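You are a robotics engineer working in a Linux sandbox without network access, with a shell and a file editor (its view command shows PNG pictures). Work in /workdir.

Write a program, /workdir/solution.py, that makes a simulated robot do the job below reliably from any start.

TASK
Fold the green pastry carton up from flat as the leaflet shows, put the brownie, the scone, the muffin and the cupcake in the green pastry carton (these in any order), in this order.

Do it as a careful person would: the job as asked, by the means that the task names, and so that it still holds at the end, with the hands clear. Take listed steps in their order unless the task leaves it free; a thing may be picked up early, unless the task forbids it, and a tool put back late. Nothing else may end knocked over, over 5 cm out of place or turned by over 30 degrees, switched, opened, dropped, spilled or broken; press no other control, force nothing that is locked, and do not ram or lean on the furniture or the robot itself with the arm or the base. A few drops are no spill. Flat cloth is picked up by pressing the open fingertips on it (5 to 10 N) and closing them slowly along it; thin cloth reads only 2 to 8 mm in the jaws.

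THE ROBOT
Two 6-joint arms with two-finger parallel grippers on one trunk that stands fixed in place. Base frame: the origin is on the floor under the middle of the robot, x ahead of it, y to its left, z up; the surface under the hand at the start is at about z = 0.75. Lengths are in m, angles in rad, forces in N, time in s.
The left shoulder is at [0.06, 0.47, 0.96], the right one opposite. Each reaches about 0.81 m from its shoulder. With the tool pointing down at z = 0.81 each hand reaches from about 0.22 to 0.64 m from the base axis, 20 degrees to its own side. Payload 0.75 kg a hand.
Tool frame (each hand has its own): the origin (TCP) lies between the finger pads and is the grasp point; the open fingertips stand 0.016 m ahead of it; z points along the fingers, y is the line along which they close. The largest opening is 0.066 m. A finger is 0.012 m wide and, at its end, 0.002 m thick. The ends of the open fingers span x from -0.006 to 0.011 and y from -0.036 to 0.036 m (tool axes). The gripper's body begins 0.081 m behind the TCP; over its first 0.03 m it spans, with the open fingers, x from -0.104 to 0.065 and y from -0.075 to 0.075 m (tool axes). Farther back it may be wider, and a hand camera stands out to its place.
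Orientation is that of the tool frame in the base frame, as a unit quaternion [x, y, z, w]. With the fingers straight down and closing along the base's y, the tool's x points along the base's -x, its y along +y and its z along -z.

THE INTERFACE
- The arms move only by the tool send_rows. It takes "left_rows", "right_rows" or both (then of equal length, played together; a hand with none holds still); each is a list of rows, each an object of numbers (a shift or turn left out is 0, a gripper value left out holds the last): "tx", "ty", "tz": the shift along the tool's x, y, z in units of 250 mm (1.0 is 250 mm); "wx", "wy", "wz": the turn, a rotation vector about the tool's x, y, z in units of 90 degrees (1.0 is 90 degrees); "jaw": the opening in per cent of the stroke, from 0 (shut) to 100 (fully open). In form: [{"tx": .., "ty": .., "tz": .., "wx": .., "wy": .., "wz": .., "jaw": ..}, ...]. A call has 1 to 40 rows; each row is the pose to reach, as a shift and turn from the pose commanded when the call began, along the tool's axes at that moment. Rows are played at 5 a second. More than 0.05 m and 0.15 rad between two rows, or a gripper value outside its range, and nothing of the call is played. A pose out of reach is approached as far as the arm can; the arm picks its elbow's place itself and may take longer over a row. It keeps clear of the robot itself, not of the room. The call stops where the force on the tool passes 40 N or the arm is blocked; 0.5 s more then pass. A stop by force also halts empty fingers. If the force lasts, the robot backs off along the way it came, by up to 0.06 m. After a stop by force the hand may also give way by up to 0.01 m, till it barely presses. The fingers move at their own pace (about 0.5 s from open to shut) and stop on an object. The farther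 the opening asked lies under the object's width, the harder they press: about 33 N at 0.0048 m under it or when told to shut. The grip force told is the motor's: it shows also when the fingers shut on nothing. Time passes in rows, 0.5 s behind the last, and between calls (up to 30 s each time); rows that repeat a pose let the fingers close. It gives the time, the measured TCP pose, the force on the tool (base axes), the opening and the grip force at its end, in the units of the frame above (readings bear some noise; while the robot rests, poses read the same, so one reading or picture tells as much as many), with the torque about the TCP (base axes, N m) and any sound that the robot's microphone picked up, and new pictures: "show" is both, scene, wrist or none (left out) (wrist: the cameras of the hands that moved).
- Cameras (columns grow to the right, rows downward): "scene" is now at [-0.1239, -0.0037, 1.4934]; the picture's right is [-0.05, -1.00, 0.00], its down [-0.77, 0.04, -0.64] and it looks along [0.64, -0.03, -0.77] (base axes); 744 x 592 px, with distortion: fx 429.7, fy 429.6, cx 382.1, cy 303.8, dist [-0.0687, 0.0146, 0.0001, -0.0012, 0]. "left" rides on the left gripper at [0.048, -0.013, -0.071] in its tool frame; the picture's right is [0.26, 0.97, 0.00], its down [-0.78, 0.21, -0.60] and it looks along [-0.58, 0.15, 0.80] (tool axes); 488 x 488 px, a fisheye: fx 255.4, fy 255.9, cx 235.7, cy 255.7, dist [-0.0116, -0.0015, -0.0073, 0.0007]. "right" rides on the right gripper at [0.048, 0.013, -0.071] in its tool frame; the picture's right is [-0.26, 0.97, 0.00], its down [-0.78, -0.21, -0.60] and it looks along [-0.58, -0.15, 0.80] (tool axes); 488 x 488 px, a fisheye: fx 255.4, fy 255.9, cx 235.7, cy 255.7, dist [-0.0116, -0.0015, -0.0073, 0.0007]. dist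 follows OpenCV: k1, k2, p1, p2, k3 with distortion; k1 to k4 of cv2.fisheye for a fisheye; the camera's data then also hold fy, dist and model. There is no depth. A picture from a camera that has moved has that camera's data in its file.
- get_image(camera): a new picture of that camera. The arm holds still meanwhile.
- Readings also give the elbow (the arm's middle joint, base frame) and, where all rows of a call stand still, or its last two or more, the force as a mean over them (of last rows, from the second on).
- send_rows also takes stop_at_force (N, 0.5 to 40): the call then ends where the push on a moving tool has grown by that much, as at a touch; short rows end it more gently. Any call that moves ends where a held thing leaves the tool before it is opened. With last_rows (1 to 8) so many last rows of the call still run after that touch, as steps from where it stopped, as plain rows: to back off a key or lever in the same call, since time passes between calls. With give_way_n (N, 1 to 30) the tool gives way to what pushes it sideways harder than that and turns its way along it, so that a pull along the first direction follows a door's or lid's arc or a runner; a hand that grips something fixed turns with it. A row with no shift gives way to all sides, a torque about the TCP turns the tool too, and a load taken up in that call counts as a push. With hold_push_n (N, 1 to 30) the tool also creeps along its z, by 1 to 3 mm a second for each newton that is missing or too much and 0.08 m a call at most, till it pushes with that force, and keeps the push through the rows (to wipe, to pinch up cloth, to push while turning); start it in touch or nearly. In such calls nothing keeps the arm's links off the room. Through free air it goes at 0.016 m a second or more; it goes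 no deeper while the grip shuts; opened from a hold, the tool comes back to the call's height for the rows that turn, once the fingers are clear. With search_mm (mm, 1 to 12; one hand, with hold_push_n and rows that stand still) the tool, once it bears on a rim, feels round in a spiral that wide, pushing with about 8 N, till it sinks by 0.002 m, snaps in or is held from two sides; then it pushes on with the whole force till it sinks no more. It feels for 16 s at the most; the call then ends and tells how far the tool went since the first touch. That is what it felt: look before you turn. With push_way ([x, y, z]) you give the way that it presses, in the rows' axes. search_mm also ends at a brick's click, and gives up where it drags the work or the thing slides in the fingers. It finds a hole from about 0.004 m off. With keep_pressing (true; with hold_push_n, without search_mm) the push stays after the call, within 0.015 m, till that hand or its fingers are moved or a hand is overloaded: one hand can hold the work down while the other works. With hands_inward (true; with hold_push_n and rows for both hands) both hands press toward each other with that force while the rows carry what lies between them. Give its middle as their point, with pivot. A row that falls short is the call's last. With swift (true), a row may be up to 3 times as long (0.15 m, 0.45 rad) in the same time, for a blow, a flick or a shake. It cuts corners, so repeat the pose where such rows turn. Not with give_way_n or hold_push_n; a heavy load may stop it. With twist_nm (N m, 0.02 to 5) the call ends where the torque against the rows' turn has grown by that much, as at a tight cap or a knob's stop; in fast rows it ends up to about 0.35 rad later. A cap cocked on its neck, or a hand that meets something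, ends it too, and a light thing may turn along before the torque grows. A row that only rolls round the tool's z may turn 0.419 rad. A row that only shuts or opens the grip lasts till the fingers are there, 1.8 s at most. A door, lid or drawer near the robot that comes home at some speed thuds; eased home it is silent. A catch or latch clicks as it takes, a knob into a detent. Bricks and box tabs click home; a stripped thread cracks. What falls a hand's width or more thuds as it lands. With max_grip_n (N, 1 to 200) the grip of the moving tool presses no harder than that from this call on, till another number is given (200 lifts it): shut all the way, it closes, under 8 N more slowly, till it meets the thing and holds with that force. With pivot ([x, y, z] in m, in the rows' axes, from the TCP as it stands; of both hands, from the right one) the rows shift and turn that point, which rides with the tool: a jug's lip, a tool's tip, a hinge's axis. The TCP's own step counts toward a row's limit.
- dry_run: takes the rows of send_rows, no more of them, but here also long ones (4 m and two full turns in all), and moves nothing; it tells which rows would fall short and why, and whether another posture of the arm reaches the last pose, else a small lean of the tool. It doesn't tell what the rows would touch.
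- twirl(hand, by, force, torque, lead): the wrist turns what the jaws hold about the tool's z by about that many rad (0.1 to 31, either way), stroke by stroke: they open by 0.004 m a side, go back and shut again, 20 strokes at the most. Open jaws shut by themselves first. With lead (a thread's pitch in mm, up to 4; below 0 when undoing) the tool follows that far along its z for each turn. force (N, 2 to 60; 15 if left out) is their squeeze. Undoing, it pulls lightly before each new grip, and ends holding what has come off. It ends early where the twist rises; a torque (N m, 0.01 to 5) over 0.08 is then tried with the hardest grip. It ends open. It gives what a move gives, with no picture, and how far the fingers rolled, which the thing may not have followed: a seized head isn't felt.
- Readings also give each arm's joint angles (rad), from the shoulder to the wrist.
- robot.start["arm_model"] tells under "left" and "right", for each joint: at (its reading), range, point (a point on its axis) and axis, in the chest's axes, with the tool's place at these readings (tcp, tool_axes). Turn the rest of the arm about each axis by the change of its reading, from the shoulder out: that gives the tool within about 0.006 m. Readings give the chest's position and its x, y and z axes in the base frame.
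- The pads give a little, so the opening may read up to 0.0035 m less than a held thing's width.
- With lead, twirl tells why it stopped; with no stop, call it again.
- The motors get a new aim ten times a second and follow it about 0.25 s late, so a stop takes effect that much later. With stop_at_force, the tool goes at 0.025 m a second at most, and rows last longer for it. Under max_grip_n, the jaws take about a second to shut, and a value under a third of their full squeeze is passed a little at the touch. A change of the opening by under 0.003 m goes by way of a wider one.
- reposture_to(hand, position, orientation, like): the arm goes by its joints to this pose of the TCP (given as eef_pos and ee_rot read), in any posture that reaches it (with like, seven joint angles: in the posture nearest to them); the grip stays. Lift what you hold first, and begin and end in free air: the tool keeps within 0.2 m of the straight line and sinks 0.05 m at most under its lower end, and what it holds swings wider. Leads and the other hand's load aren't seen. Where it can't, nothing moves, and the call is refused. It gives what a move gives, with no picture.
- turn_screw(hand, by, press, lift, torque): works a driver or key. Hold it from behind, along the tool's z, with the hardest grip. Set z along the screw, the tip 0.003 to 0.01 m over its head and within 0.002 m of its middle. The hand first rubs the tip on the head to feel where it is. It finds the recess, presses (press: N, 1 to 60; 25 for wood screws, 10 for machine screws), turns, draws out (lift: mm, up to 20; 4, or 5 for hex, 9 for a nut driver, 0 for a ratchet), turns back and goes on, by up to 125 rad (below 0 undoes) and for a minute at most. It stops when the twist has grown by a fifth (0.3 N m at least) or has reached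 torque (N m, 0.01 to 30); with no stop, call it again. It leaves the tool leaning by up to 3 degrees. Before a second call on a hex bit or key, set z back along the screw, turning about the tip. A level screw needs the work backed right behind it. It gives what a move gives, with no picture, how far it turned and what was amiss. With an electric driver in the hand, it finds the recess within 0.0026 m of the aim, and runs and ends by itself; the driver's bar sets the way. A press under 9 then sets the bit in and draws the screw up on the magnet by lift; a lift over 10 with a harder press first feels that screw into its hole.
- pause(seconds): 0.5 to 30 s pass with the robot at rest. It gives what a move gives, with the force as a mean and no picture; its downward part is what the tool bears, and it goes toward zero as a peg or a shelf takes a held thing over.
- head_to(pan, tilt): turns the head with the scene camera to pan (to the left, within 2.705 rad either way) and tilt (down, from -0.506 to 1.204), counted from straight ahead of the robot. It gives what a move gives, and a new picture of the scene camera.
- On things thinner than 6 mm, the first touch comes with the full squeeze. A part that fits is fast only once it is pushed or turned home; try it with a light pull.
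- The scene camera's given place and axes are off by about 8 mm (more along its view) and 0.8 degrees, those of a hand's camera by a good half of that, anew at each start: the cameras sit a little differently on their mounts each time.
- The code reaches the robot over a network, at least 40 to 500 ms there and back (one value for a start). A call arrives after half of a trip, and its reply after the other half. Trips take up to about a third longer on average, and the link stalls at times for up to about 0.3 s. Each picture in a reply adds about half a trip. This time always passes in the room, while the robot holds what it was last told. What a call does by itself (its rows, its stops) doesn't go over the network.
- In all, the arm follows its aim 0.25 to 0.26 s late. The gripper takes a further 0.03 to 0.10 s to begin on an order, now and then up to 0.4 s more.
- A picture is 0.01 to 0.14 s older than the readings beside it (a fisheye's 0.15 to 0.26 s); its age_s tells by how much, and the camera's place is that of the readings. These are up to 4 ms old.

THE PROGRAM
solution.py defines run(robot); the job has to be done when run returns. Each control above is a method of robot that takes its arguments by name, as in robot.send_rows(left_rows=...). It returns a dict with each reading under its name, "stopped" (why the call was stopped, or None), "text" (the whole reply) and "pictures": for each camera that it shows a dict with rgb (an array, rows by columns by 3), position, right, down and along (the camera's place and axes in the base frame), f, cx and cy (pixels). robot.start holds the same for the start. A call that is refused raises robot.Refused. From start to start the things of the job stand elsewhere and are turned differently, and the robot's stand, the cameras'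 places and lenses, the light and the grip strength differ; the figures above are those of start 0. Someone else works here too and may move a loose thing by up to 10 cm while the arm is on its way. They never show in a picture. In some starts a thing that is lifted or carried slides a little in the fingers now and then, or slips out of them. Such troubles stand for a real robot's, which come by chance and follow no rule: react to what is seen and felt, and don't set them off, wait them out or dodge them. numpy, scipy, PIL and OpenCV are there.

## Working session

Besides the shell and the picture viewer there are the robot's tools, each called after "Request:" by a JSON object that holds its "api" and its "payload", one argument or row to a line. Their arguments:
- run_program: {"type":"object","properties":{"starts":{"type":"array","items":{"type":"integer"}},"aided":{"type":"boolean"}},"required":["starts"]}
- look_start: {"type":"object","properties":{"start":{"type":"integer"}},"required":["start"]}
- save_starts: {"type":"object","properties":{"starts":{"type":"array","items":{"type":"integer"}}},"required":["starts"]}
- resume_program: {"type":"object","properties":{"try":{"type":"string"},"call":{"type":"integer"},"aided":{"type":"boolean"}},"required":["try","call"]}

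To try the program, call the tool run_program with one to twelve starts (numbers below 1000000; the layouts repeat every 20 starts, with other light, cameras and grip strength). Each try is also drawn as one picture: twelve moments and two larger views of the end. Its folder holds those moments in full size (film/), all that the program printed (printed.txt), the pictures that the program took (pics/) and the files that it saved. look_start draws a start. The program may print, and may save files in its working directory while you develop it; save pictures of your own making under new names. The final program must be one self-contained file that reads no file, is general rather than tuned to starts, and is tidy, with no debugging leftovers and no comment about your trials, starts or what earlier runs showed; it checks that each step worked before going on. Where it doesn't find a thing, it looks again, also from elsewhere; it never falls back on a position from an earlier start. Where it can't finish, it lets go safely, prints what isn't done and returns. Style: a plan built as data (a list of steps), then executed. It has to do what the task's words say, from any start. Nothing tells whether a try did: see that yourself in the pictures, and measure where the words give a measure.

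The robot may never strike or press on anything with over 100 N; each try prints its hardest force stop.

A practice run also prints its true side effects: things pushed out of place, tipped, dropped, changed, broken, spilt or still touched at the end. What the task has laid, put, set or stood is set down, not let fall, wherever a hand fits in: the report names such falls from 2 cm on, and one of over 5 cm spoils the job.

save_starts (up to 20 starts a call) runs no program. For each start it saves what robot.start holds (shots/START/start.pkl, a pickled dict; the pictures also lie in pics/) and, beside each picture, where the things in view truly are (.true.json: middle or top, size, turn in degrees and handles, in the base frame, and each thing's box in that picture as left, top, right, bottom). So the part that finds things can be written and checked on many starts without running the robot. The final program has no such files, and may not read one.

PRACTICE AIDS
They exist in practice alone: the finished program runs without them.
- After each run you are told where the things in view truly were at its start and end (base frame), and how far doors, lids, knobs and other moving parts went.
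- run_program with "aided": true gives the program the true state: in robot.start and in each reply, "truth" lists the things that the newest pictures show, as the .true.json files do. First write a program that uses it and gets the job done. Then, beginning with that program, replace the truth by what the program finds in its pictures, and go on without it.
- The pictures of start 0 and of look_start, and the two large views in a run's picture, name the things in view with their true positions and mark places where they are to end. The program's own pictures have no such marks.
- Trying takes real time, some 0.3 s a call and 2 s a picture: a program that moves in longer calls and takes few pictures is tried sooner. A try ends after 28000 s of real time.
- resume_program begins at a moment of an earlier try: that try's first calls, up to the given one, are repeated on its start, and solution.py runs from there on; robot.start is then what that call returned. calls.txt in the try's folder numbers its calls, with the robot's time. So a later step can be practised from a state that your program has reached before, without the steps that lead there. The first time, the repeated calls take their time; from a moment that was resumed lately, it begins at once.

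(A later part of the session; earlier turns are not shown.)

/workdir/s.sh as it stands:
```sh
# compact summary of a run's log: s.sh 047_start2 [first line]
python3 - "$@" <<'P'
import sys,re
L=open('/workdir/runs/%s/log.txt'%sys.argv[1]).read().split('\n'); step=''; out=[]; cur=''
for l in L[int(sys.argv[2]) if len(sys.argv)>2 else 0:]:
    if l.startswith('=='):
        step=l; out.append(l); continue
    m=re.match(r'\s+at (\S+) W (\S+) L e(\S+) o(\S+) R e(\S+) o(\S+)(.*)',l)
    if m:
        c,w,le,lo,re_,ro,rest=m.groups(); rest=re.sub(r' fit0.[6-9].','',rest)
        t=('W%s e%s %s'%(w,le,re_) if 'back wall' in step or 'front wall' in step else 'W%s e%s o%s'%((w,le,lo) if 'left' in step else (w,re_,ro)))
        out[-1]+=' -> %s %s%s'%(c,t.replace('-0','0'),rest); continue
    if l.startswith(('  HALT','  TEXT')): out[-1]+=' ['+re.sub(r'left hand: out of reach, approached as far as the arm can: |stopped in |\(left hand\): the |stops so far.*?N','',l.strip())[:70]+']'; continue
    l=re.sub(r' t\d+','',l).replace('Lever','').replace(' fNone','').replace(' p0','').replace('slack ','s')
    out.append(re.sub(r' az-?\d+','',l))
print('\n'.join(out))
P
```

Request:
{"api": "run_program", "payload": {
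  "starts": [320,322,328,333],
  "aided": true
}}

```text
start 320: the program ran to its end; ended at 441 s after 165 calls; force stops 0; side effects: none; picture: runs/074_start320/film.png
truly, at the start (base frame, m): green pastry carton middle [0.287, 0.125, 0.751], turned -83.0 degrees; brownie middle [0.363, -0.296, 0.767], turned -105.0 degrees; green pastry carton inside top [0.291, 0.126, 0.752], turned -83.0 degrees; scone middle [0.276, -0.274, 0.77], turned -95.0 degrees; muffin middle [0.299, -0.187, 0.776], turned -90.0 degrees; cupcake middle [0.386, -0.209, 0.78], turned -100.0 degrees; green pastry carton right back ear middle [0.383, 0.012, 0.751], turned to 0.0 degrees (shut 90.0, open 0.0); green pastry carton right outer wall middle [0.303, 0.004, 0.751], turned to 0.0 degrees (shut 90.0, open 0.0); green pastry carton right wall top middle [0.306, -0.019, 0.751], turned to 0.0 degrees (shut 90.0, open 0.0); green pastry carton right inner wall middle [0.308, -0.041, 0.751], turned to 0.0 degrees (shut 90.0, open 0.0); green pastry carton back wall middle [0.369, 0.136, 0.751], turned to 0.0 degrees (shut 90.0, open 0.0); green pastry carton right front ear middle [0.223, -0.008, 0.751], turned to 0.0 degrees (shut 90.0, open 0.0); order card middle [0.5, 0.05, 0.75], turned -88.0 degrees; green pastry carton front wall middle [0.206, 0.115, 0.751], turned to 0.0 degrees (shut 90.0, open 0.0); ink pad middle [0.499, -0.105, 0.757], turned -90.0 degrees; steel platter middle [0.331, -0.242, 0.755], turned -105.0 degrees
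truly, at the end (base frame, m): green pastry carton middle [0.327, 0.105, 0.751], turned -90.0 degrees; brownie middle [0.363, -0.296, 0.767], turned -105.0 degrees; green pastry carton inside top [0.331, 0.105, 0.752], turned -90.0 degrees; scone middle [0.276, -0.274, 0.77], turned -95.0 degrees; muffin middle [0.299, -0.187, 0.776], turned -90.0 degrees; cupcake middle [0.386, -0.209, 0.78], turned -100.0 degrees; green pastry carton front wall middle [0.264, 0.105, 0.772], turned to 85.2 degrees (shut 90.0, open 0.0); green pastry carton back wall middle [0.39, 0.104, 0.772], turned to 84.5 degrees (shut 90.0, open 0.0); green pastry carton left front ear middle [0.257, 0.228, 0.77], turned to -16.9 degrees (shut 90.0, open 0.0); green pastry carton left outer wall middle [0.327, 0.227, 0.751], turned to 0.5 degrees (shut 90.0, open 0.0); green pastry carton right front ear middle [0.256, -0.019, 0.77], turned to -16.9 degrees (shut 90.0, open 0.0); green pastry carton left wall top middle [0.327, 0.25, 0.751], turned to -0.4 degrees (shut 90.0, open 0.0); green pastry carton left back ear middle [0.398, 0.228, 0.77], turned to -17.3 degrees (shut 90.0, open 0.0); green pastry carton right outer wall middle [0.327, -0.017, 0.751], turned to 0.2 degrees (shut 90.0, open 0.0); green pastry carton left inner wall middle [0.327, 0.273, 0.752], turned to 0.9 degrees (shut 90.0, open 0.0); green pastry carton right back ear middle [0.397, -0.019, 0.77], turned to -17.3 degrees (shut 90.0, open 0.0)
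truly, parts that move: green pastry carton right back ear turns from 90 (shut) to 0 (open) degrees: 0 at the start, -35.5 to 0 on the way, -17.3 at the end; green pastry carton right outer wall turns from 90 (shut) to 0 (open) degrees: 0 at the start, 0 to 1.2 on the way, 0.2 at the end; green pastry carton right wall top turns from 90 (shut) to 0 (open) degrees: 0 at the start, 0 to 0.7 on the way, 0.4 at the end; green pastry carton right inner wall turns from 90 (shut) to 0 (open) degrees: 0 at the start, 0 to 0 on the way, -0 at the end; green pastry carton back wall turns from 90 (shut) to 0 (open) degrees: 0 at the start, 0 to 152.6 on the way, 84.5 at the end; green pastry carton right front ear turns from 90 (shut) to 0 (open) degrees: 0 at the start, -36.4 to 1.3 on the way, -16.9 at the end; green pastry carton front wall turns from 90 (shut) to 0 (open) degrees: 0 at the start, 0 to 152.4 on the way, 85.2 at the end; green pastry carton left inner wall turns from 90 (shut) to 0 (open) degrees: 0 at the start, -0.1 to 1.1 on the way, 0.9 at the end

start 322: the program ran to its end; ended at 451 s after 180 calls; force stops 0; side effects: none; picture: runs/074_start322/film.png
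truly, at the start (base frame, m): green pastry carton middle [0.285, 0.171, 0.751], turned -86.0 degrees; brownie middle [0.352, -0.206, 0.767], turned -102.0 degrees; green pastry carton inside top [0.289, 0.171, 0.752], turned -86.0 degrees; scone middle [0.264, -0.187, 0.77], turned -92.0 degrees; muffin middle [0.284, -0.099, 0.776], turned -87.0 degrees; cupcake middle [0.372, -0.118, 0.78], turned -97.0 degrees; steel platter middle [0.318, -0.153, 0.755], turned -102.0 degrees; ink pad middle [0.499, -0.155, 0.757], turned -90.0 degrees; marker pen middle [0.53, -0.27, 0.759], turned -2.0 degrees; green pastry carton right outer wall middle [0.294, 0.049, 0.751], turned to 0.0 degrees (shut 90.0, open 0.0); green pastry carton right wall top middle [0.296, 0.026, 0.751], turned to 0.0 degrees (shut 90.0, open 0.0); green pastry carton right front ear middle [0.214, 0.04, 0.751], turned to 0.0 degrees (shut 90.0, open 0.0); green pastry carton right inner wall middle [0.297, 0.003, 0.751], turned to 0.0 degrees (shut 90.0, open 0.0); ink pad lid middle [0.571, -0.155, 0.752], turned to 180.0 degrees (shut 0.0, open 180.0); green pastry carton right back ear middle [0.374, 0.052, 0.751], turned to 0.0 degrees (shut 90.0, open 0.0); green pastry carton front wall middle [0.203, 0.164, 0.751], turned to 0.0 degrees (shut 90.0, open 0.0)
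truly, at the end (base frame, m): green pastry carton middle [0.343, 0.162, 0.751], turned -89.0 degrees; brownie middle [0.353, -0.207, 0.767], turned -102.0 degrees; green pastry carton inside top [0.347, 0.162, 0.752], turned -89.0 degrees; scone middle [0.265, -0.189, 0.77], turned -92.0 degrees; muffin middle [0.283, -0.1, 0.776], turned -87.0 degrees; cupcake middle [0.371, -0.119, 0.78], turned -97.0 degrees; green pastry carton front wall middle [0.28, 0.161, 0.772], turned to 83.6 degrees (shut 90.0, open 0.0); green pastry carton back wall middle [0.406, 0.164, 0.772], turned to 83.8 degrees (shut 90.0, open 0.0); green pastry carton left front ear middle [0.275, 0.285, 0.77], turned to -5.7 degrees (shut 90.0, open 0.0); green pastry carton left outer wall middle [0.34, 0.284, 0.751], turned to 0.5 degrees (shut 90.0, open 0.0); green pastry carton right front ear middle [0.277, 0.037, 0.77], turned to -12.9 degrees (shut 90.0, open 0.0); green pastry carton left wall top middle [0.34, 0.308, 0.751], turned to -0.1 degrees (shut 90.0, open 0.0); green pastry carton left back ear middle [0.411, 0.288, 0.77], turned to -16.7 degrees (shut 90.0, open 0.0); green pastry carton right outer wall middle [0.346, 0.04, 0.751], turned to 0.3 degrees (shut 90.0, open 0.0); green pastry carton left inner wall middle [0.339, 0.331, 0.752], turned to 0.9 degrees (shut 90.0, open 0.0); green pastry carton right back ear middle [0.416, 0.04, 0.77], turned to -16.5 degrees (shut 90.0, open 0.0)
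truly, parts that move: green pastry carton right outer wall turns from 90 (shut) to 0 (open) degrees: 0 at the start, 0 to 1.6 on the way, 0.3 at the end; green pastry carton right wall top turns from 90 (shut) to 0 (open) degrees: 0 at the start, 0 to 1.6 on the way, 0.9 at the end; green pastry carton right front ear turns from 90 (shut) to 0 (open) degrees: 0 at the start, -30 to 1.2 on the way, -12.9 at the end; green pastry carton right inner wall turns from 90 (shut) to 0 (open) degrees: 0 at the start, 0 to 0.2 on the way, 0.1 at the end; ink pad lid turns from 0 (shut) to 180 (open) degrees: 180 at the start, 180 to 180 on the way, 180 at the end; green pastry carton right back ear turns from 90 (shut) to 0 (open) degrees: 0 at the start, -31.3 to 0 on the way, -16.5 at the end; green pastry carton front wall turns from 90 (shut) to 0 (open) degrees: 0 at the start, 0 to 151.1 on the way, 83.6 at the end; green pastry carton back wall turns from 90 (shut) to 0 (open) degrees: 0 at the start, 0 to 151.9 on the way, 83.8 at the end

start 328: the program ran to its end; ended at 471 s after 172 calls; force stops 2, the hardest at 45 N; side effects: none; picture: runs/074_start328/film.png
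truly, at the start (base frame, m): green pastry carton middle [0.44, 0.225, 0.751], turned -85.0 degrees; brownie middle [0.459, -0.153, 0.767], turned -88.0 degrees; green pastry carton inside top [0.444, 0.225, 0.752], turned -85.0 degrees; scone middle [0.369, -0.155, 0.77], turned -78.0 degrees; muffin middle [0.366, -0.065, 0.776], turned -73.0 degrees; cupcake middle [0.456, -0.063, 0.78], turned -83.0 degrees; steel platter middle [0.413, -0.109, 0.755], turned -88.0 degrees; green pastry carton right inner wall middle [0.453, 0.057, 0.751], turned to 0.0 degrees (shut 90.0, open 0.0); green pastry carton right front ear middle [0.37, 0.094, 0.751], turned to 0.0 degrees (shut 90.0, open 0.0); green pastry carton front wall middle [0.358, 0.218, 0.751], turned to 0.0 degrees (shut 90.0, open 0.0); green pastry carton right wall top middle [0.452, 0.08, 0.751], turned to 0.0 degrees (shut 90.0, open 0.0); green pastry carton right outer wall middle [0.45, 0.103, 0.751], turned to 0.0 degrees (shut 90.0, open 0.0); green pastry carton left front ear middle [0.35, 0.343, 0.751], turned to 0.0 degrees (shut 90.0, open 0.0); ink pad middle [0.599, -0.105, 0.757], turned -90.0 degrees; green pastry carton right back ear middle [0.53, 0.107, 0.751], turned to 0.0 degrees (shut 90.0, open 0.0); green pastry carton left outer wall middle [0.431, 0.346, 0.751], turned to 0.0 degrees (shut 90.0, open 0.0)
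truly, at the end (base frame, m): green pastry carton middle [0.441, 0.186, 0.751], turned -88.0 degrees; brownie middle [0.459, -0.153, 0.767], turned -88.0 degrees; green pastry carton inside top [0.445, 0.186, 0.752], turned -88.0 degrees; scone middle [0.369, -0.155, 0.77], turned -78.0 degrees; muffin middle [0.366, -0.065, 0.776], turned -73.0 degrees; cupcake middle [0.456, -0.063, 0.78], turned -83.0 degrees; green pastry carton front wall middle [0.378, 0.183, 0.772], turned to 86.1 degrees (shut 90.0, open 0.0); green pastry carton back wall middle [0.503, 0.188, 0.772], turned to 85.0 degrees (shut 90.0, open 0.0); green pastry carton left front ear middle [0.372, 0.308, 0.77], turned to -4.0 degrees (shut 90.0, open 0.0); green pastry carton left outer wall middle [0.436, 0.307, 0.751], turned to 0.6 degrees (shut 90.0, open 0.0); green pastry carton right front ear middle [0.378, 0.059, 0.77], turned to -10.6 degrees (shut 90.0, open 0.0); green pastry carton left wall top middle [0.435, 0.331, 0.751], turned to -0.1 degrees (shut 90.0, open 0.0); green pastry carton left back ear middle [0.505, 0.312, 0.77], turned to -14.1 degrees (shut 90.0, open 0.0); green pastry carton right outer wall middle [0.445, 0.064, 0.751], turned to 0.6 degrees (shut 90.0, open 0.0); green pastry carton left inner wall middle [0.435, 0.354, 0.752], turned to 0.7 degrees (shut 90.0, open 0.0); green pastry carton right wall top middle [0.446, 0.04, 0.751], turned to 0.6 degrees (shut 90.0, open 0.0)
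truly, parts that move: green pastry carton right inner wall turns from 90 (shut) to 0 (open) degrees: 0 at the start, -0.1 to 0 on the way, -0.1 at the end; green pastry carton right front ear turns from 90 (shut) to 0 (open) degrees: 0 at the start, -28.6 to 1.2 on the way, -10.6 at the end; green pastry carton front wall turns from 90 (shut) to 0 (open) degrees: 0 at the start, 0 to 153.2 on the way, 86.1 at the end; green pastry carton right wall top turns from 90 (shut) to 0 (open) degrees: 0 at the start, 0 to 1.3 on the way, 0.6 at the end; green pastry carton right outer wall turns from 90 (shut) to 0 (open) degrees: 0 at the start, 0 to 1 on the way, 0.6 at the end; green pastry carton left front ear turns from 90 (shut) to 0 (open) degrees: 0 at the start, -29 to 50.7 on the way, -4 at the end; green pastry carton right back ear turns from 90 (shut) to 0 (open) degrees: 0 at the start, -30.5 to 0.1 on the way, -14.7 at the end; green pastry carton left outer wall turns from 90 (shut) to 0 (open) degrees: 0 at the start, -2.2 to 7.2 on the way, 0.6 at the end

start 333: the program ran to its end; ended at 415 s after 174 calls; force stops 5, the hardest at 47 N; side effects: none; picture: runs/074_start333/film.png
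truly, at the start (base frame, m): green pastry carton middle [0.306, 0.214, 0.751], turned -74.0 degrees; brownie middle [0.38, -0.105, 0.767], turned -9.0 degrees; green pastry carton inside top [0.31, 0.215, 0.752], turned -74.0 degrees; scone middle [0.366, -0.194, 0.77], turned 1.0 degrees; muffin middle [0.277, -0.18, 0.776], turned 6.0 degrees; cupcake middle [0.291, -0.091, 0.78], turned -4.0 degrees; green pastry carton back wall middle [0.385, 0.236, 0.751], turned to 0.0 degrees (shut 90.0, open 0.0); green pastry carton right back ear middle [0.418, 0.116, 0.751], turned to 0.0 degrees (shut 90.0, open 0.0); green pastry carton right outer wall middle [0.34, 0.096, 0.751], turned to 0.0 degrees (shut 90.0, open 0.0); green pastry carton right wall top middle [0.346, 0.074, 0.751], turned to 0.0 degrees (shut 90.0, open 0.0); steel platter middle [0.329, -0.143, 0.755], turned -9.0 degrees; order card middle [0.5, 0.15, 0.75], turned -88.0 degrees; green pastry carton right inner wall middle [0.352, 0.052, 0.751], turned to 0.0 degrees (shut 90.0, open 0.0); green pastry carton front wall middle [0.227, 0.191, 0.751], turned to 0.0 degrees (shut 90.0, open 0.0); green pastry carton right front ear middle [0.263, 0.072, 0.751], turned to 0.0 degrees (shut 90.0, open 0.0); sponge middle [0.53, -0.22, 0.766]
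truly, at the end (base frame, m): green pastry carton middle [0.341, 0.181, 0.751], turned -87.0 degrees; brownie middle [0.38, -0.105, 0.767], turned -9.0 degrees; green pastry carton inside top [0.345, 0.181, 0.752], turned -87.0 degrees; scone middle [0.366, -0.194, 0.77], turned 1.0 degrees; muffin middle [0.277, -0.18, 0.776], turned 6.0 degrees; cupcake middle [0.291, -0.091, 0.78], turned -4.0 degrees; green pastry carton front wall middle [0.278, 0.178, 0.772], turned to 85.4 degrees (shut 90.0, open 0.0); green pastry carton back wall middle [0.404, 0.184, 0.772], turned to 84.4 degrees (shut 90.0, open 0.0); green pastry carton left front ear middle [0.262, 0.3, 0.77], turned to -22.2 degrees (shut 90.0, open 0.0); green pastry carton left outer wall middle [0.335, 0.303, 0.751], turned to 0.4 degrees (shut 90.0, open 0.0); green pastry carton right front ear middle [0.275, 0.055, 0.77], turned to -22.2 degrees (shut 90.0, open 0.0); green pastry carton left wall top middle [0.334, 0.326, 0.751], turned to -0.1 degrees (shut 90.0, open 0.0); green pastry carton left back ear middle [0.401, 0.309, 0.77], turned to -8.1 degrees (shut 90.0, open 0.0); green pastry carton right outer wall middle [0.347, 0.059, 0.751], turned to 0.5 degrees (shut 90.0, open 0.0); green pastry carton left inner wall middle [0.332, 0.349, 0.751], turned to 0.1 degrees (shut 90.0, open 0.0); green pastry carton right wall top middle [0.348, 0.036, 0.751], turned to 0.5 degrees (shut 90.0, open 0.0)
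truly, parts that move: green pastry carton back wall turns from 90 (shut) to 0 (open) degrees: 0 at the start, 0 to 153.1 on the way, 84.4 at the end; green pastry carton right back ear turns from 90 (shut) to 0 (open) degrees: 0 at the start, -29.6 to 0 on the way, -12 at the end; green pastry carton right outer wall turns from 90 (shut) to 0 (open) degrees: 0 at the start, -0.1 to 1 on the way, 0.5 at the end; green pastry carton right wall top turns from 90 (shut) to 0 (open) degrees: 0 at the start, 0 to 0.7 on the way, 0.5 at the end; green pastry carton right inner wall turns from 90 (shut) to 0 (open) degrees: 0 at the start, 0 to 0 on the way, -0 at the end; green pastry carton front wall turns from 90 (shut) to 0 (open) degrees: 0 at the start, 0 to 154.9 on the way, 85.4 at the end; green pastry carton right front ear turns from 90 (shut) to 0 (open) degrees: 0 at the start, -45.4 to 0.8 on the way, -22.2 at the end; green pastry carton left back ear turns from 90 (shut) to 0 (open) degrees: 0 at the start, -29.6 to 41.9 on the way, -8.1 at the end
```

```bash
cd /workdir; cp old/solution_final2.py solution.py; for s in 320 322 328 333; do echo "--- $s"; sh s.sh 074_start$s | grep -v "shares\|cal \|calibrate\|find the" | cut -c1-130; done
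```

```text
--- 320
== raise the back wall #13 t34 real 52 -> 299,131,8 W0/0 e0/0 0/0
 #14 (77,98 gap5 a0 r40 p-14) s71 -> 302,129,10 W0/0 e18/0 0/0
 #21 (61,120 gap21 a9 r35) s3 -> 301,128,10 W18/0 e18/0 0/0
 #29 (61,0 gap22 a18 r37) s18 -> 299,127,10 W35/0 e18/0 0/1
 #37 (61,0 gap27 a35 r34 f135) s5 -> 291,125,10 W63/0 e9/0 -1/2
 #46 Carry(307,125,0 1) s58 -> 303,124,-0 W63/0 e9/0 0/1
 #51 Unbend(61,126 gap49 a63 r14) s28 -> 304,123,-0 W49/0 e4/0 0/1
 #57 Carry(320,123,0 1) s38 -> 299,118,-1 W58/0 e4/0 0/-1
 #62 Carry(327,118,0 1) s48 -> 322,114,-1 W63/0 e4/0 -1/1
 #67 (61,0 gap43 a63 r34 f161) s10 -> 317,113,-1 W81/0 e-8/0 -13/1
 #76 Carry(333,113,0 1) s46 -> 331,112,-1 W81/0 e-9/0 -13/1
 #81 (61,0 gap45 a81 r34 f164) s17 -> 326,111,-1 W85/0 e-17/0 -18/1
== raise the front wall #90 t240 real 376 -> 325,111,-1 W84/0 e-19/2 -18/2
 #91 (-77,98 gap5 a2 r40) s8 -> 327,113,1 W84/0 e-18/18 -18/2
 #98 Carry(355,113,0 1) s38 -> 352,109,-0 W85/0 e-18/18 -18/1
 #103 (-61,120 gap21 a10 r35) s24 -> 351,109,-0 W85/19 e-18/19 -18/2
 #111 (-61,0 gap22 a19 r37) s23 -> 351,110,-0 W85/33 e-17/17 -18/1
 #119 (-61,0 gap27 a33 r34 f134) s26 -> 356,110,-0 W84/59 e-18/17 -18/1
 #128 Unbend(-61,126 gap47 a59 r14) s54 -> 353,108,-1 W84/46 e-19/6 -18/1
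 #134 (-61,0 gap33 a46 r34 f145) s18 -> 356,109,-1 W84/70 e-20/6 -18/0
 #143 Carry(332,109,0 1) s9 -> 331,107,-0 W85/70 e-18/6 -18/-1
 #148 (-61,0 gap45 a70 r34 f162) s26 -> 337,110,0 W84/83 e-19/-14 -18/-15
 #157 (-61,0 gap45 a83 r34 f165) s20 -> 338,111,0 W84/86 e-18/-16 -18/-17
end #165 real 691

--- 322
== raise the back wall #15 t36 real 58 -> 272,164,3 W0/0 e0/0 1/4
 #16 Drag(272,148,3 ) s53 -> 278,146,3 W0/0 e0/0 1/5
 #20 (77,98 gap5 a0 r40 p-14) s14 -> 280,145,5 W0/0 e16/0 1/5
 #27 (61,121 gap21 a8 r35) s13 -> 278,146,5 W19/0 e16/0 1/5
 #35 (61,0 gap22 a19 r37) s17 -> 276,146,5 W33/0 e17/0 1/4
 #43 (61,0 gap27 a33 r34 f134) s4 -> 272,145,5 W65/0 e11/0 0/6
 #52 Unbend(61,126 gap50 a65 r14) s6 -> 274,144,5 W58/0 e4/0 0/5
 #58 Carry(306,156,0 1) s53 -> 305,155,-0 W65/0 e5/0 0/4
 #63 (61,0 gap44 a65 r34 f162) s14 -> 300,156,-0 W81/0 e-1/0 -8/3
 #72 (61,0 gap45 a81 r34 f164) s7 -> 296,156,-0 W85/0 e-17/0 -17/3
== raise the front wall #81 t211 real 347 -> 295,156,-0 W84/0 e-18/2 -17/2
 #82 Carry(311,152,0 1) s52 -> 308,149,-0 W84/0 e-18/2 -17/2
 #87 (-77,98 gap5 a2 r40) s14 [TEXT #92 ["left hand out of reach, approached as far as the arm can: r] [HALT out of reach, approac
 #96 Carry(319,149,0 1) s40 -> 316,149,-1 W84/0 e-18/10 -17/2
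 #101 (-77,98 gap5 a10 r40) s13 -> 319,151,1 W84/0 e-18/24 -17/2
 #109 (-61,119 gap21 a13 r35) s3 [TEXT #112 ["left hand out of reach, approached as far as the arm can: ] [HALT out of reach, appr
 #116 Carry(343,156,0 1) s28 -> 338,154,-1 W84/1 e-17/25 -17/1
 #121 (-61,119 gap21 a14 r35) s16 -> 337,154,-0 W84/21 e-18/24 -17/1
 #129 (-61,0 gap23 a21 r37) s16 -> 337,155,-1 W84/36 e-18/22 -17/1
 #137 (-61,0 gap28 a36 r34 f136) s21 -> 354,154,-2 W85/61 e-17/20 -17/0
 #146 Unbend(-61,126 gap48 a61 r14) s22 -> 350,153,-2 W83/48 e-18/7 -17/0
 #152 Carry(330,157,0 -1) s22 -> 350,152,-0 W84/61 e-17/7 -17/0
 #157 Carry(322,156,0 -1) s29 -> 326,156,0 W83/61 e-18/8 -17/0
 #162 (-61,0 gap42 a61 r34 f159) s17 -> 328,155,0 W83/82 e-19/-4 -17/-9
 #171 (-61,0 gap45 a82 r34 f164) s11 -> 330,155,0 W83/85 e-18/-5 -17/-12
end #180 real 720

--- 328
== raise the back wall #13 t35 real 52 -> 435,218,4 W0/0 e1/0 2/2
 #14 Drag(427,194,4 ) s89 -> 433,195,4 W0/0 e0/0 2/3
 #18 (77,98 gap5 a0 r40 p-14) s19 -> 438,190,8 W0/0 e16/0 0/2
 #25 Drag(414,194,8 ) s80 -> 413,197,7 W0/0 e16/0 2/2
 #29 (61,121 gap21 a9 r35) s16 -> 411,199,7 W21/0 e18/0 2/3
 #37 (61,0 gap23 a21 r37) s8 [HALT row 2 force on the tool passed i] -> 409,198,7 W37/0 e19/0 1/3
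 #48 (61,0 gap28 a37 r34 f137) s16 -> 397,195,8 W62/0 e12/0 1/4
 #56 Unbend(61,126 gap48 a62 r14) s31 -> 397,193,7 W48/0 e5/0 1/3
 #62 (61,0 gap34 a48 r34 f148) s34 -> 391,193,7 W73/0 e0/0 0/2
 #71 (61,0 gap45 a73 r34 f162) s52 -> 383,192,6 W84/0 e-4/0 -9/3
 #79 (61,0 gap45 a84 r34 f165) s51 -> 373,189,6 W87/0 e-14/0 -15/3
== raise the front wall #87 t245 real 382 -> 374,191,6 W86/0 e-11/-1 -15/2
 #88 Carry(390,195,0 1) s84 -> 388,192,-0 W86/0 e-10/1 -15/2
 #93 (-77,98 gap5 a1 r40) s26 -> 392,188,3 W86/0 e-11/9 -15/2
 #100 (-77,98 gap5 a9 r40) s22 -> 398,193,7 W85/0 e-9/22 -15/2
 #108 Carry(406,185,0 1) s59 -> 405,183,0 W85/0 e-10/22 -15/2
 #113 (-61,120 gap21 a11 r35) s16 -> 404,183,0 W85/24 e-11/22 -15/1
 #121 (-61,0 gap23 a24 r37) s16 [HALT row 1 force on the tool passed i] -> 404,182,0 W85/37 e-13/24 -15/1
 #132 (-61,0 gap28 a37 r34 f137) s22 -> 416,181,-1 W85/61 e-13/13 -15/1
 #140 Unbend(-61,126 gap48 a61 r14) s50 -> 414,180,-1 W85/51 e-10/6 -15/1
 #146 (-61,0 gap35 a51 r34 f150) s38 -> 420,180,-1 W85/74 e-12/-1 -15/0
 #155 (-61,0 gap45 a74 r34 f162) s31 -> 427,180,-0 W84/83 e-12/-3 -15/-9
 #163 (-61,0 gap45 a83 r34 f165) s22 -> 435,181,1 W84/86 e-9/-4 -15/-10
end #172 real 737

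--- 333
== raise the back wall #13 t31 real 51 -> 309,220,16 W0/0 e0/0 0/1
 #14 (77,98 gap5 a0 r40 p-14) s53 [HALT row 2 force on the tool passed i] -> 312,218,18 W0/0 e17/0 0/2
 #24 (61,120 gap21 a9 r35 p14) s18 [HALT row 2 force on the tool passed i] -> 312,218,18 W15/0 e18/0 0/2
 #35 (61,0 gap21 a15 r37) s8 -> 312,218,18 W34/0 e17/0 -1/1
 #43 (61,0 gap27 a34 r34 f135) s14 -> 306,215,19 W61/0 e12/0 0/2
 #52 Carry(342,183,0 1) s38 -> 339,181,0 W61/0 e11/0 1/2
 #57 Unbend(61,126 gap48 a61 r14) s25 -> 337,180,-1 W46/0 e5/0 0/1
 #63 Carry(313,180,0 1) s-3 -> 313,177,0 W61/0 e6/0 0/3
 #68 (61,0 gap41 a61 r34 f159) s11 -> 309,178,-0 W77/0 e-3/0 -8/2
 #77 (61,0 gap45 a77 r34 f163) s3 -> 302,177,-0 W82/0 e-4/0 -10/2
 #85 Carry(326,181,0 1) s56 -> 327,180,-1 W83/0 e-5/0 -11/2
 #90 (61,0 gap45 a83 r34 f165) s19 -> 322,181,-1 W86/0 e-8/0 -12/1
== raise the front wall #99 t241 real 380 -> 320,182,-1 W85/0 e-6/2 -12/1
 #100 (-77,98 gap5 a2 r40) s11 [HALT row 2 force on the tool passed i] -> 324,184,1 W85/0 e-4/17 -12/1
 #110 Carry(352,188,0 1) s36 -> 351,187,0 W85/0 e-3/16 -12/1
 #115 (-61,121 gap21 a9 r35) s30 -> 351,187,0 W85/22 e-3/16 -12/2
 #123 (-61,0 gap23 a22 r37) s31 [HALT row 2 force on the tool passed i] -> 351,187,0 W84/36 e-2/17 -12/2
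 #134 (-61,0 gap28 a36 r34 f136) s19 -> 358,187,0 W85/69 e-3/8 -12/0
 #142 Carry(326,187,0 -1) s41 -> 328,187,1 W85/69 e-2/10 -12/0
 #147 Unbend(-61,126 gap51 a69 r14) s37 -> 327,187,2 W84/63 e0/3 -12/0
 #153 (-61,0 gap43 a63 r34 f161) s27 -> 336,189,3 W84/81 e-2/-10 -12/-12
 #162 (-61,0 gap45 a81 r34 f164) s15 [HALT row 4 force on the tool passed i] -> 343,187,3 W84/86 e-3/-22 -12/-22
end #174 real 651
```

```bash
cd /workdir; ls src old; cat src/[a-p]_*.py > solution.py; wc solution.py; awk 'length>121' solution.py | head; python3 -m py_compile solution.py && echo ok; cp solution.py old/solution_final3.py; diff old/solution_final2.py solution.py
```

```text
old:
bad
e1.py
e2.py
e3.py
e4.py
e5.py
e6.py
e7.py
f_strokes_047.py
f_strokes_052.py
f_strokes_ctx9.py
g_job_ctx9.py
lib0.py
loc.py
p.py
s1.py
s2.py
solution_final1.py
solution_final2.py
src_1910
src_1945
src_2030
src_2120
src_2220
src_2350
src_final1
src_final2
t1.py
t10.py
t11.py
t12.py
t13.py
t14.py
t2.py
t3.py
t4.py
t5.py
t6.py
t7.py
t8.py
t9.py

src:
a_core.py
b_arm.py
c_carton.py
d_vision.py
d_wtrack.py
d_xpastry.py
dev.py
e_room.py
f_strokes.py
f_xpack.py
g_job.py
x1.py
x2.py
x3.py
x4.py
x5.py
xr.py
  2372  14096 112083 solution.py
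ok
1394a1395,1412
> @dataclass
> class Unbend(Lever):
>     """Opens B against the inside of an ear that is bent inward, as it would land on the end flap and prop its wall."""
> 
>     def opening(self):
>         return 6
> 
>     def envelope(self):
>         return [self.way(self.roll_to, self.opening(), lift=SAFE), self.way(self.roll_to, STROKE)]
> 
>     def run(self):
>         self.play(self.landing(self.roll_to))
>         out = [self.way(self.roll_to, width, None, self.push) for width in np.linspace(self.opening(), STROKE, 18)]
>         self.play(jaws_later(out) + out[-1:] * 2)
>         back = [self.way(self.roll_to, width, None, 7) for width in np.linspace(STROKE, 14, 11)]
>         self.leave(jaws_later(back) + [self.way(self.roll_to, 14, None, 3), self.way(self.roll_to, 14, lift=3)])
> 
> 
2063c2081
<     most = 20
---
>     most, ear_limit = 24, 25
2067c2085
<         self.azimuth, self.sv = 90 - 90 * su, None
---
>         self.azimuth, self.sv, self.last = 90 - 90 * su, None, None
2084a2103
>         self.last = stroke
2095a2115,2118
>         bent = max((LEFT, RIGHT), key=lambda sv: angles["ear", su, sv])
>         if wall > 42 and angles["ear", su, bent] > self.ear_limit and not isinstance(self.last, Unbend):
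>             gap = np.interp(wall, (40, 50, 70), (35, 43, 52))
>             return [Unbend((su * WALL_HINGE, bent * (EAR_HINGE + 28)), azimuth, gap, WALL, wall, 14, hover=56)]
```

Request:
{"api": "run_program", "payload": {
  "starts": [411,403,400,405,409,410,412,414,416,419,431,407]
}}

```text
start 411: the program ran to its end; ended at 1167 s after 468 calls; force stops 3, the hardest at 46 N; side effects: none; picture: runs/075_start411/film.png
truly, at the start (base frame, m): green pastry carton middle [0.314, 0.277, 0.751], turned -113.0 degrees; brownie middle [0.38, -0.106, 0.767], turned -92.0 degrees; green pastry carton inside top [0.318, 0.275, 0.752], turned -113.0 degrees; scone middle [0.29, -0.103, 0.77], turned -82.0 degrees; muffin middle [0.294, -0.013, 0.776], turned -77.0 degrees; cupcake middle [0.384, -0.017, 0.78], turned -87.0 degrees; steel platter middle [0.337, -0.06, 0.755], turned -92.0 degrees; ink pad middle [0.499, -0.055, 0.757], turned -90.0 degrees; green pastry carton right back ear middle [0.34, 0.13, 0.751], turned to 0.0 degrees (shut 90.0, open 0.0); green pastry carton right inner wall middle [0.249, 0.122, 0.751], turned to 0.0 degrees (shut 90.0, open 0.0); green pastry carton back wall middle [0.39, 0.245, 0.751], turned to 0.0 degrees (shut 90.0, open 0.0); green pastry carton right wall top middle [0.257, 0.143, 0.751], turned to 0.0 degrees (shut 90.0, open 0.0); order card middle [0.5, 0.1, 0.75], turned -88.0 degrees; open cake box middle [0.528, 0.255, 0.784], turned -94.0 degrees; green pastry carton right outer wall middle [0.267, 0.164, 0.751], turned to 0.0 degrees (shut 90.0, open 0.0); marker pen middle [0.53, -0.17, 0.759], turned -2.0 degrees
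truly, at the end (base frame, m): green pastry carton middle [0.286, 0.153, 0.751], turned -91.0 degrees; brownie middle [0.316, 0.194, 0.765], turned 0.0 degrees; green pastry carton inside top [0.29, 0.153, 0.752], turned -91.0 degrees; scone middle [0.315, 0.11, 0.768], turned -43.0 degrees; muffin middle [0.26, 0.195, 0.774], turned -50.0 degrees; cupcake middle [0.26, 0.111, 0.778], turned 163.0 degrees; pastry carton leaflet middle [0.321, 0.742, 0.883], turned -95.0 degrees; open cake box middle [0.524, 0.51, 0.784], turned -87.0 degrees; green pastry carton left wall top middle [0.287, 0.252, 0.793], turned to 88.4 degrees (shut 90.0, open 0.0); green pastry carton left outer wall middle [0.287, 0.254, 0.772], turned to 89.4 degrees (shut 90.0, open 0.0); green pastry carton left inner wall middle [0.287, 0.25, 0.773], turned to 91.9 degrees (shut 90.0, open 0.0); green pastry carton left front ear middle [0.251, 0.252, 0.772], turned to 89.5 degrees (shut 90.0, open 0.0); sponge middle [0.53, -0.27, 0.766]; left open cake box left dust flap middle [0.643, 0.595, 0.804], turned to 61.6 degrees (shut 89.0, open 0.0); left open cake box lid middle [0.637, 0.516, 0.787], turned to -120.0 degrees (shut 90.0, open -25.0); left open cake box right dust flap middle [0.651, 0.437, 0.804], turned to 57.6 degrees (shut 89.0, open 0.0)
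truly, parts that move: green pastry carton right back ear turns from 90 (shut) to 0 (open) degrees: 0 at the start, -28.6 to 149.6 on the way, 89.5 at the end; green pastry carton right inner wall turns from 90 (shut) to 0 (open) degrees: 0 at the start, -0.1 to 109.7 on the way, 92.2 at the end; green pastry carton back wall turns from 90 (shut) to 0 (open) degrees: 0 at the start, 0 to 152.7 on the way, 88.8 at the end; green pastry carton right wall top turns from 90 (shut) to 0 (open) degrees: 0 at the start, 0 to 113.8 on the way, 88.3 at the end; green pastry carton right outer wall turns from 90 (shut) to 0 (open) degrees: 0 at the start, -0.1 to 117.9 on the way, 89.4 at the end; green pastry carton left back ear turns from 90 (shut) to 0 (open) degrees: 0 at the start, -29.5 to 154.4 on the way, 89.5 at the end; green pastry carton left outer wall turns from 90 (shut) to 0 (open) degrees: 0 at the start, -13.8 to 116.7 on the way, 89.4 at the end; green pastry carton front wall turns from 90 (shut) to 0 (open) degrees: 0 at the start, 0 to 154.2 on the way, 86.9 at the end
The carton is folded and the four pastries are in it.

start 403: the program ran to its end; ended at 1255 s after 526 calls; force stops 1, the hardest at 40 N; side effects: none; picture: runs/075_start403/film.png
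truly, at the start (base frame, m): green pastry carton middle [0.333, 0.318, 0.751], turned -99.0 degrees; brownie middle [0.384, -0.059, 0.767], turned -75.0 degrees; green pastry carton inside top [0.337, 0.318, 0.752], turned -99.0 degrees; scone middle [0.297, -0.082, 0.77], turned -65.0 degrees; muffin middle [0.274, 0.005, 0.776], turned -60.0 degrees; cupcake middle [0.361, 0.028, 0.78], turned -70.0 degrees; steel platter middle [0.329, -0.027, 0.755], turned -75.0 degrees; ink pad middle [0.499, -0.005, 0.757], turned -90.0 degrees; marker pen middle [0.53, -0.12, 0.759], turned -2.0 degrees; open cake box middle [0.528, 0.305, 0.784], turned -94.0 degrees; green pastry carton back wall middle [0.414, 0.306, 0.751], turned to 0.0 degrees (shut 90.0, open 0.0); green pastry carton left back ear middle [0.432, 0.429, 0.751], turned to 0.0 degrees (shut 90.0, open 0.0); green pastry carton right inner wall middle [0.307, 0.152, 0.751], turned to 0.0 degrees (shut 90.0, open 0.0); green pastry carton left outer wall middle [0.352, 0.439, 0.751], turned to 0.0 degrees (shut 90.0, open 0.0); green pastry carton left wall top middle [0.356, 0.462, 0.751], turned to 0.0 degrees (shut 90.0, open 0.0); ink pad lid middle [0.571, -0.005, 0.752], turned to 180.0 degrees (shut 0.0, open 180.0)
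truly, at the end (base frame, m): green pastry carton middle [0.292, 0.203, 0.751], turned -89.0 degrees; brownie middle [0.331, 0.164, 0.765], turned 1.0 degrees; green pastry carton inside top [0.296, 0.203, 0.752], turned -89.0 degrees; scone middle [0.321, 0.248, 0.768], turned -16.0 degrees; muffin middle [0.265, 0.245, 0.774], turned -29.0 degrees; cupcake middle [0.266, 0.162, 0.778], turned -30.0 degrees; open cake box middle [0.534, 0.56, 0.784], turned -83.0 degrees; green pastry carton left wall top middle [0.29, 0.302, 0.793], turned to 86.5 degrees (shut 90.0, open 0.0); green pastry carton left back ear middle [0.325, 0.302, 0.771], turned to 89.5 degrees (shut 90.0, open 0.0); green pastry carton left outer wall middle [0.29, 0.304, 0.772], turned to 89.3 degrees (shut 90.0, open 0.0); pastry carton leaflet middle [0.322, 0.816, 0.883], turned -86.0 degrees; green pastry carton left inner wall middle [0.29, 0.299, 0.773], turned to 92.5 degrees (shut 90.0, open 0.0); green pastry carton left front ear middle [0.254, 0.301, 0.773], turned to 89.5 degrees (shut 90.0, open 0.0); open cake box middle [0.53, 0.305, 0.784], turned -94.0 degrees; left open cake box lid middle [0.647, 0.574, 0.787], turned to -120.0 degrees (shut 90.0, open -25.0); left open cake box right dust flap middle [0.666, 0.496, 0.804], turned to 57.1 degrees (shut 89.0, open 0.0)
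truly, parts that move: green pastry carton back wall turns from 90 (shut) to 0 (open) degrees: 0 at the start, 0 to 151.6 on the way, 89 at the end; green pastry carton left back ear turns from 90 (shut) to 0 (open) degrees: 0 at the start, -25.3 to 152.4 on the way, 89.5 at the end; green pastry carton right inner wall turns from 90 (shut) to 0 (open) degrees: 0 at the start, -0.3 to 108.3 on the way, 93 at the end; green pastry carton left outer wall turns from 90 (shut) to 0 (open) degrees: 0 at the start, -8.2 to 118.5 on the way, 89.3 at the end; green pastry carton left wall top turns from 90 (shut) to 0 (open) degrees: 0 at the start, -0.4 to 106 on the way, 86.5 at the end; ink pad lid turns from 0 (shut) to 180 (open) degrees: 180 at the start, 180 to 180 on the way, 180 at the end; green pastry carton left inner wall turns from 90 (shut) to 0 (open) degrees: 0 at the start, 0 to 115.8 on the way, 92.5 at the end; desk fan vanes turns from 0 (shut) to 180 (open) degrees: 0 at the start, 0 to 0 on the way, 0 at the end
The carton is folded and the four pastries are in it.

start 400: the program ran to its end; ended at 1006 s after 413 calls; force stops 0; side effects: none; picture: runs/075_start400/film.png
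truly, at the start (base frame, m): green pastry carton middle [0.287, 0.125, 0.751], turned -83.0 degrees; brownie middle [0.363, -0.296, 0.767], turned -105.0 degrees; green pastry carton inside top [0.291, 0.126, 0.752], turned -83.0 degrees; scone middle [0.276, -0.274, 0.77], turned -95.0 degrees; muffin middle [0.299, -0.187, 0.776], turned -90.0 degrees; cupcake middle [0.386, -0.209, 0.78], turned -100.0 degrees; green pastry carton right outer wall middle [0.303, 0.004, 0.751], turned to 0.0 degrees (shut 90.0, open 0.0); green pastry carton right wall top middle [0.306, -0.019, 0.751], turned to 0.0 degrees (shut 90.0, open 0.0); green pastry carton right front ear middle [0.223, -0.008, 0.751], turned to 0.0 degrees (shut 90.0, open 0.0); green pastry carton right inner wall middle [0.308, -0.041, 0.751], turned to 0.0 degrees (shut 90.0, open 0.0); steel platter middle [0.331, -0.242, 0.755], turned -105.0 degrees; green pastry carton right back ear middle [0.383, 0.012, 0.751], turned to 0.0 degrees (shut 90.0, open 0.0); green pastry carton front wall middle [0.206, 0.115, 0.751], turned to 0.0 degrees (shut 90.0, open 0.0); green pastry carton back wall middle [0.369, 0.136, 0.751], turned to 0.0 degrees (shut 90.0, open 0.0); sponge middle [0.53, -0.32, 0.766]; marker pen middle [0.53, -0.22, 0.759], turned -2.0 degrees
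truly, at the end (base frame, m): green pastry carton middle [0.278, -0.022, 0.751], turned -92.0 degrees; brownie middle [0.305, 0.021, 0.765], turned 178.0 degrees; green pastry carton inside top [0.282, -0.022, 0.752], turned -92.0 degrees; scone middle [0.252, 0.021, 0.768], turned -145.0 degrees; muffin middle [0.308, -0.065, 0.774], turned -130.0 degrees; cupcake middle [0.248, -0.061, 0.778], turned -150.0 degrees; pastry carton leaflet middle [0.335, 0.653, 0.883], turned -88.0 degrees; open cake box middle [0.524, 0.46, 0.784], turned -87.0 degrees; sponge middle [0.53, -0.32, 0.766]; steel platter middle [0.331, -0.242, 0.755], turned -105.0 degrees; left open cake box left dust flap middle [0.643, 0.544, 0.804], turned to 61.6 degrees (shut 89.0, open 0.0); left open cake box lid middle [0.638, 0.466, 0.787], turned to -120.0 degrees (shut 90.0, open -25.0); left open cake box right dust flap middle [0.651, 0.387, 0.804], turned to 57.6 degrees (shut 89.0, open 0.0)
truly, parts that move: green pastry carton right outer wall turns from 90 (shut) to 0 (open) degrees: 0 at the start, -0.2 to 121.4 on the way, 89.4 at the end; green pastry carton right wall top turns from 90 (shut) to 0 (open) degrees: 0 at the start, 0 to 104.8 on the way, 87.8 at the end; green pastry carton right front ear turns from 90 (shut) to 0 (open) degrees: 0 at the start, -28.5 to 155.8 on the way, 89.5 at the end; green pastry carton right inner wall turns from 90 (shut) to 0 (open) degrees: 0 at the start, -0.3 to 106.7 on the way, 92.5 at the end; green pastry carton right back ear turns from 90 (shut) to 0 (open) degrees: 0 at the start, -30.6 to 155.7 on the way, 89.5 at the end; green pastry carton front wall turns from 90 (shut) to 0 (open) degrees: 0 at the start, 0 to 153.3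 on the way, 84.7 at the end; green pastry carton back wall turns from 90 (shut) to 0 (open) degrees: 0 at the start, 0 to 153.3 on the way, 88.5 at the end; green pastry carton left outer wall turns from 90 (shut) to 0 (open) degrees: 0 at the start, -2.5 to 119.4 on the way, 89.3 at the end
The carton is folded and the four pastries are in it.

start 405: the program ran to its end; ended at 1053 s after 422 calls; force stops 2, the hardest at 40 N; side effects: none; picture: runs/075_start405/film.png
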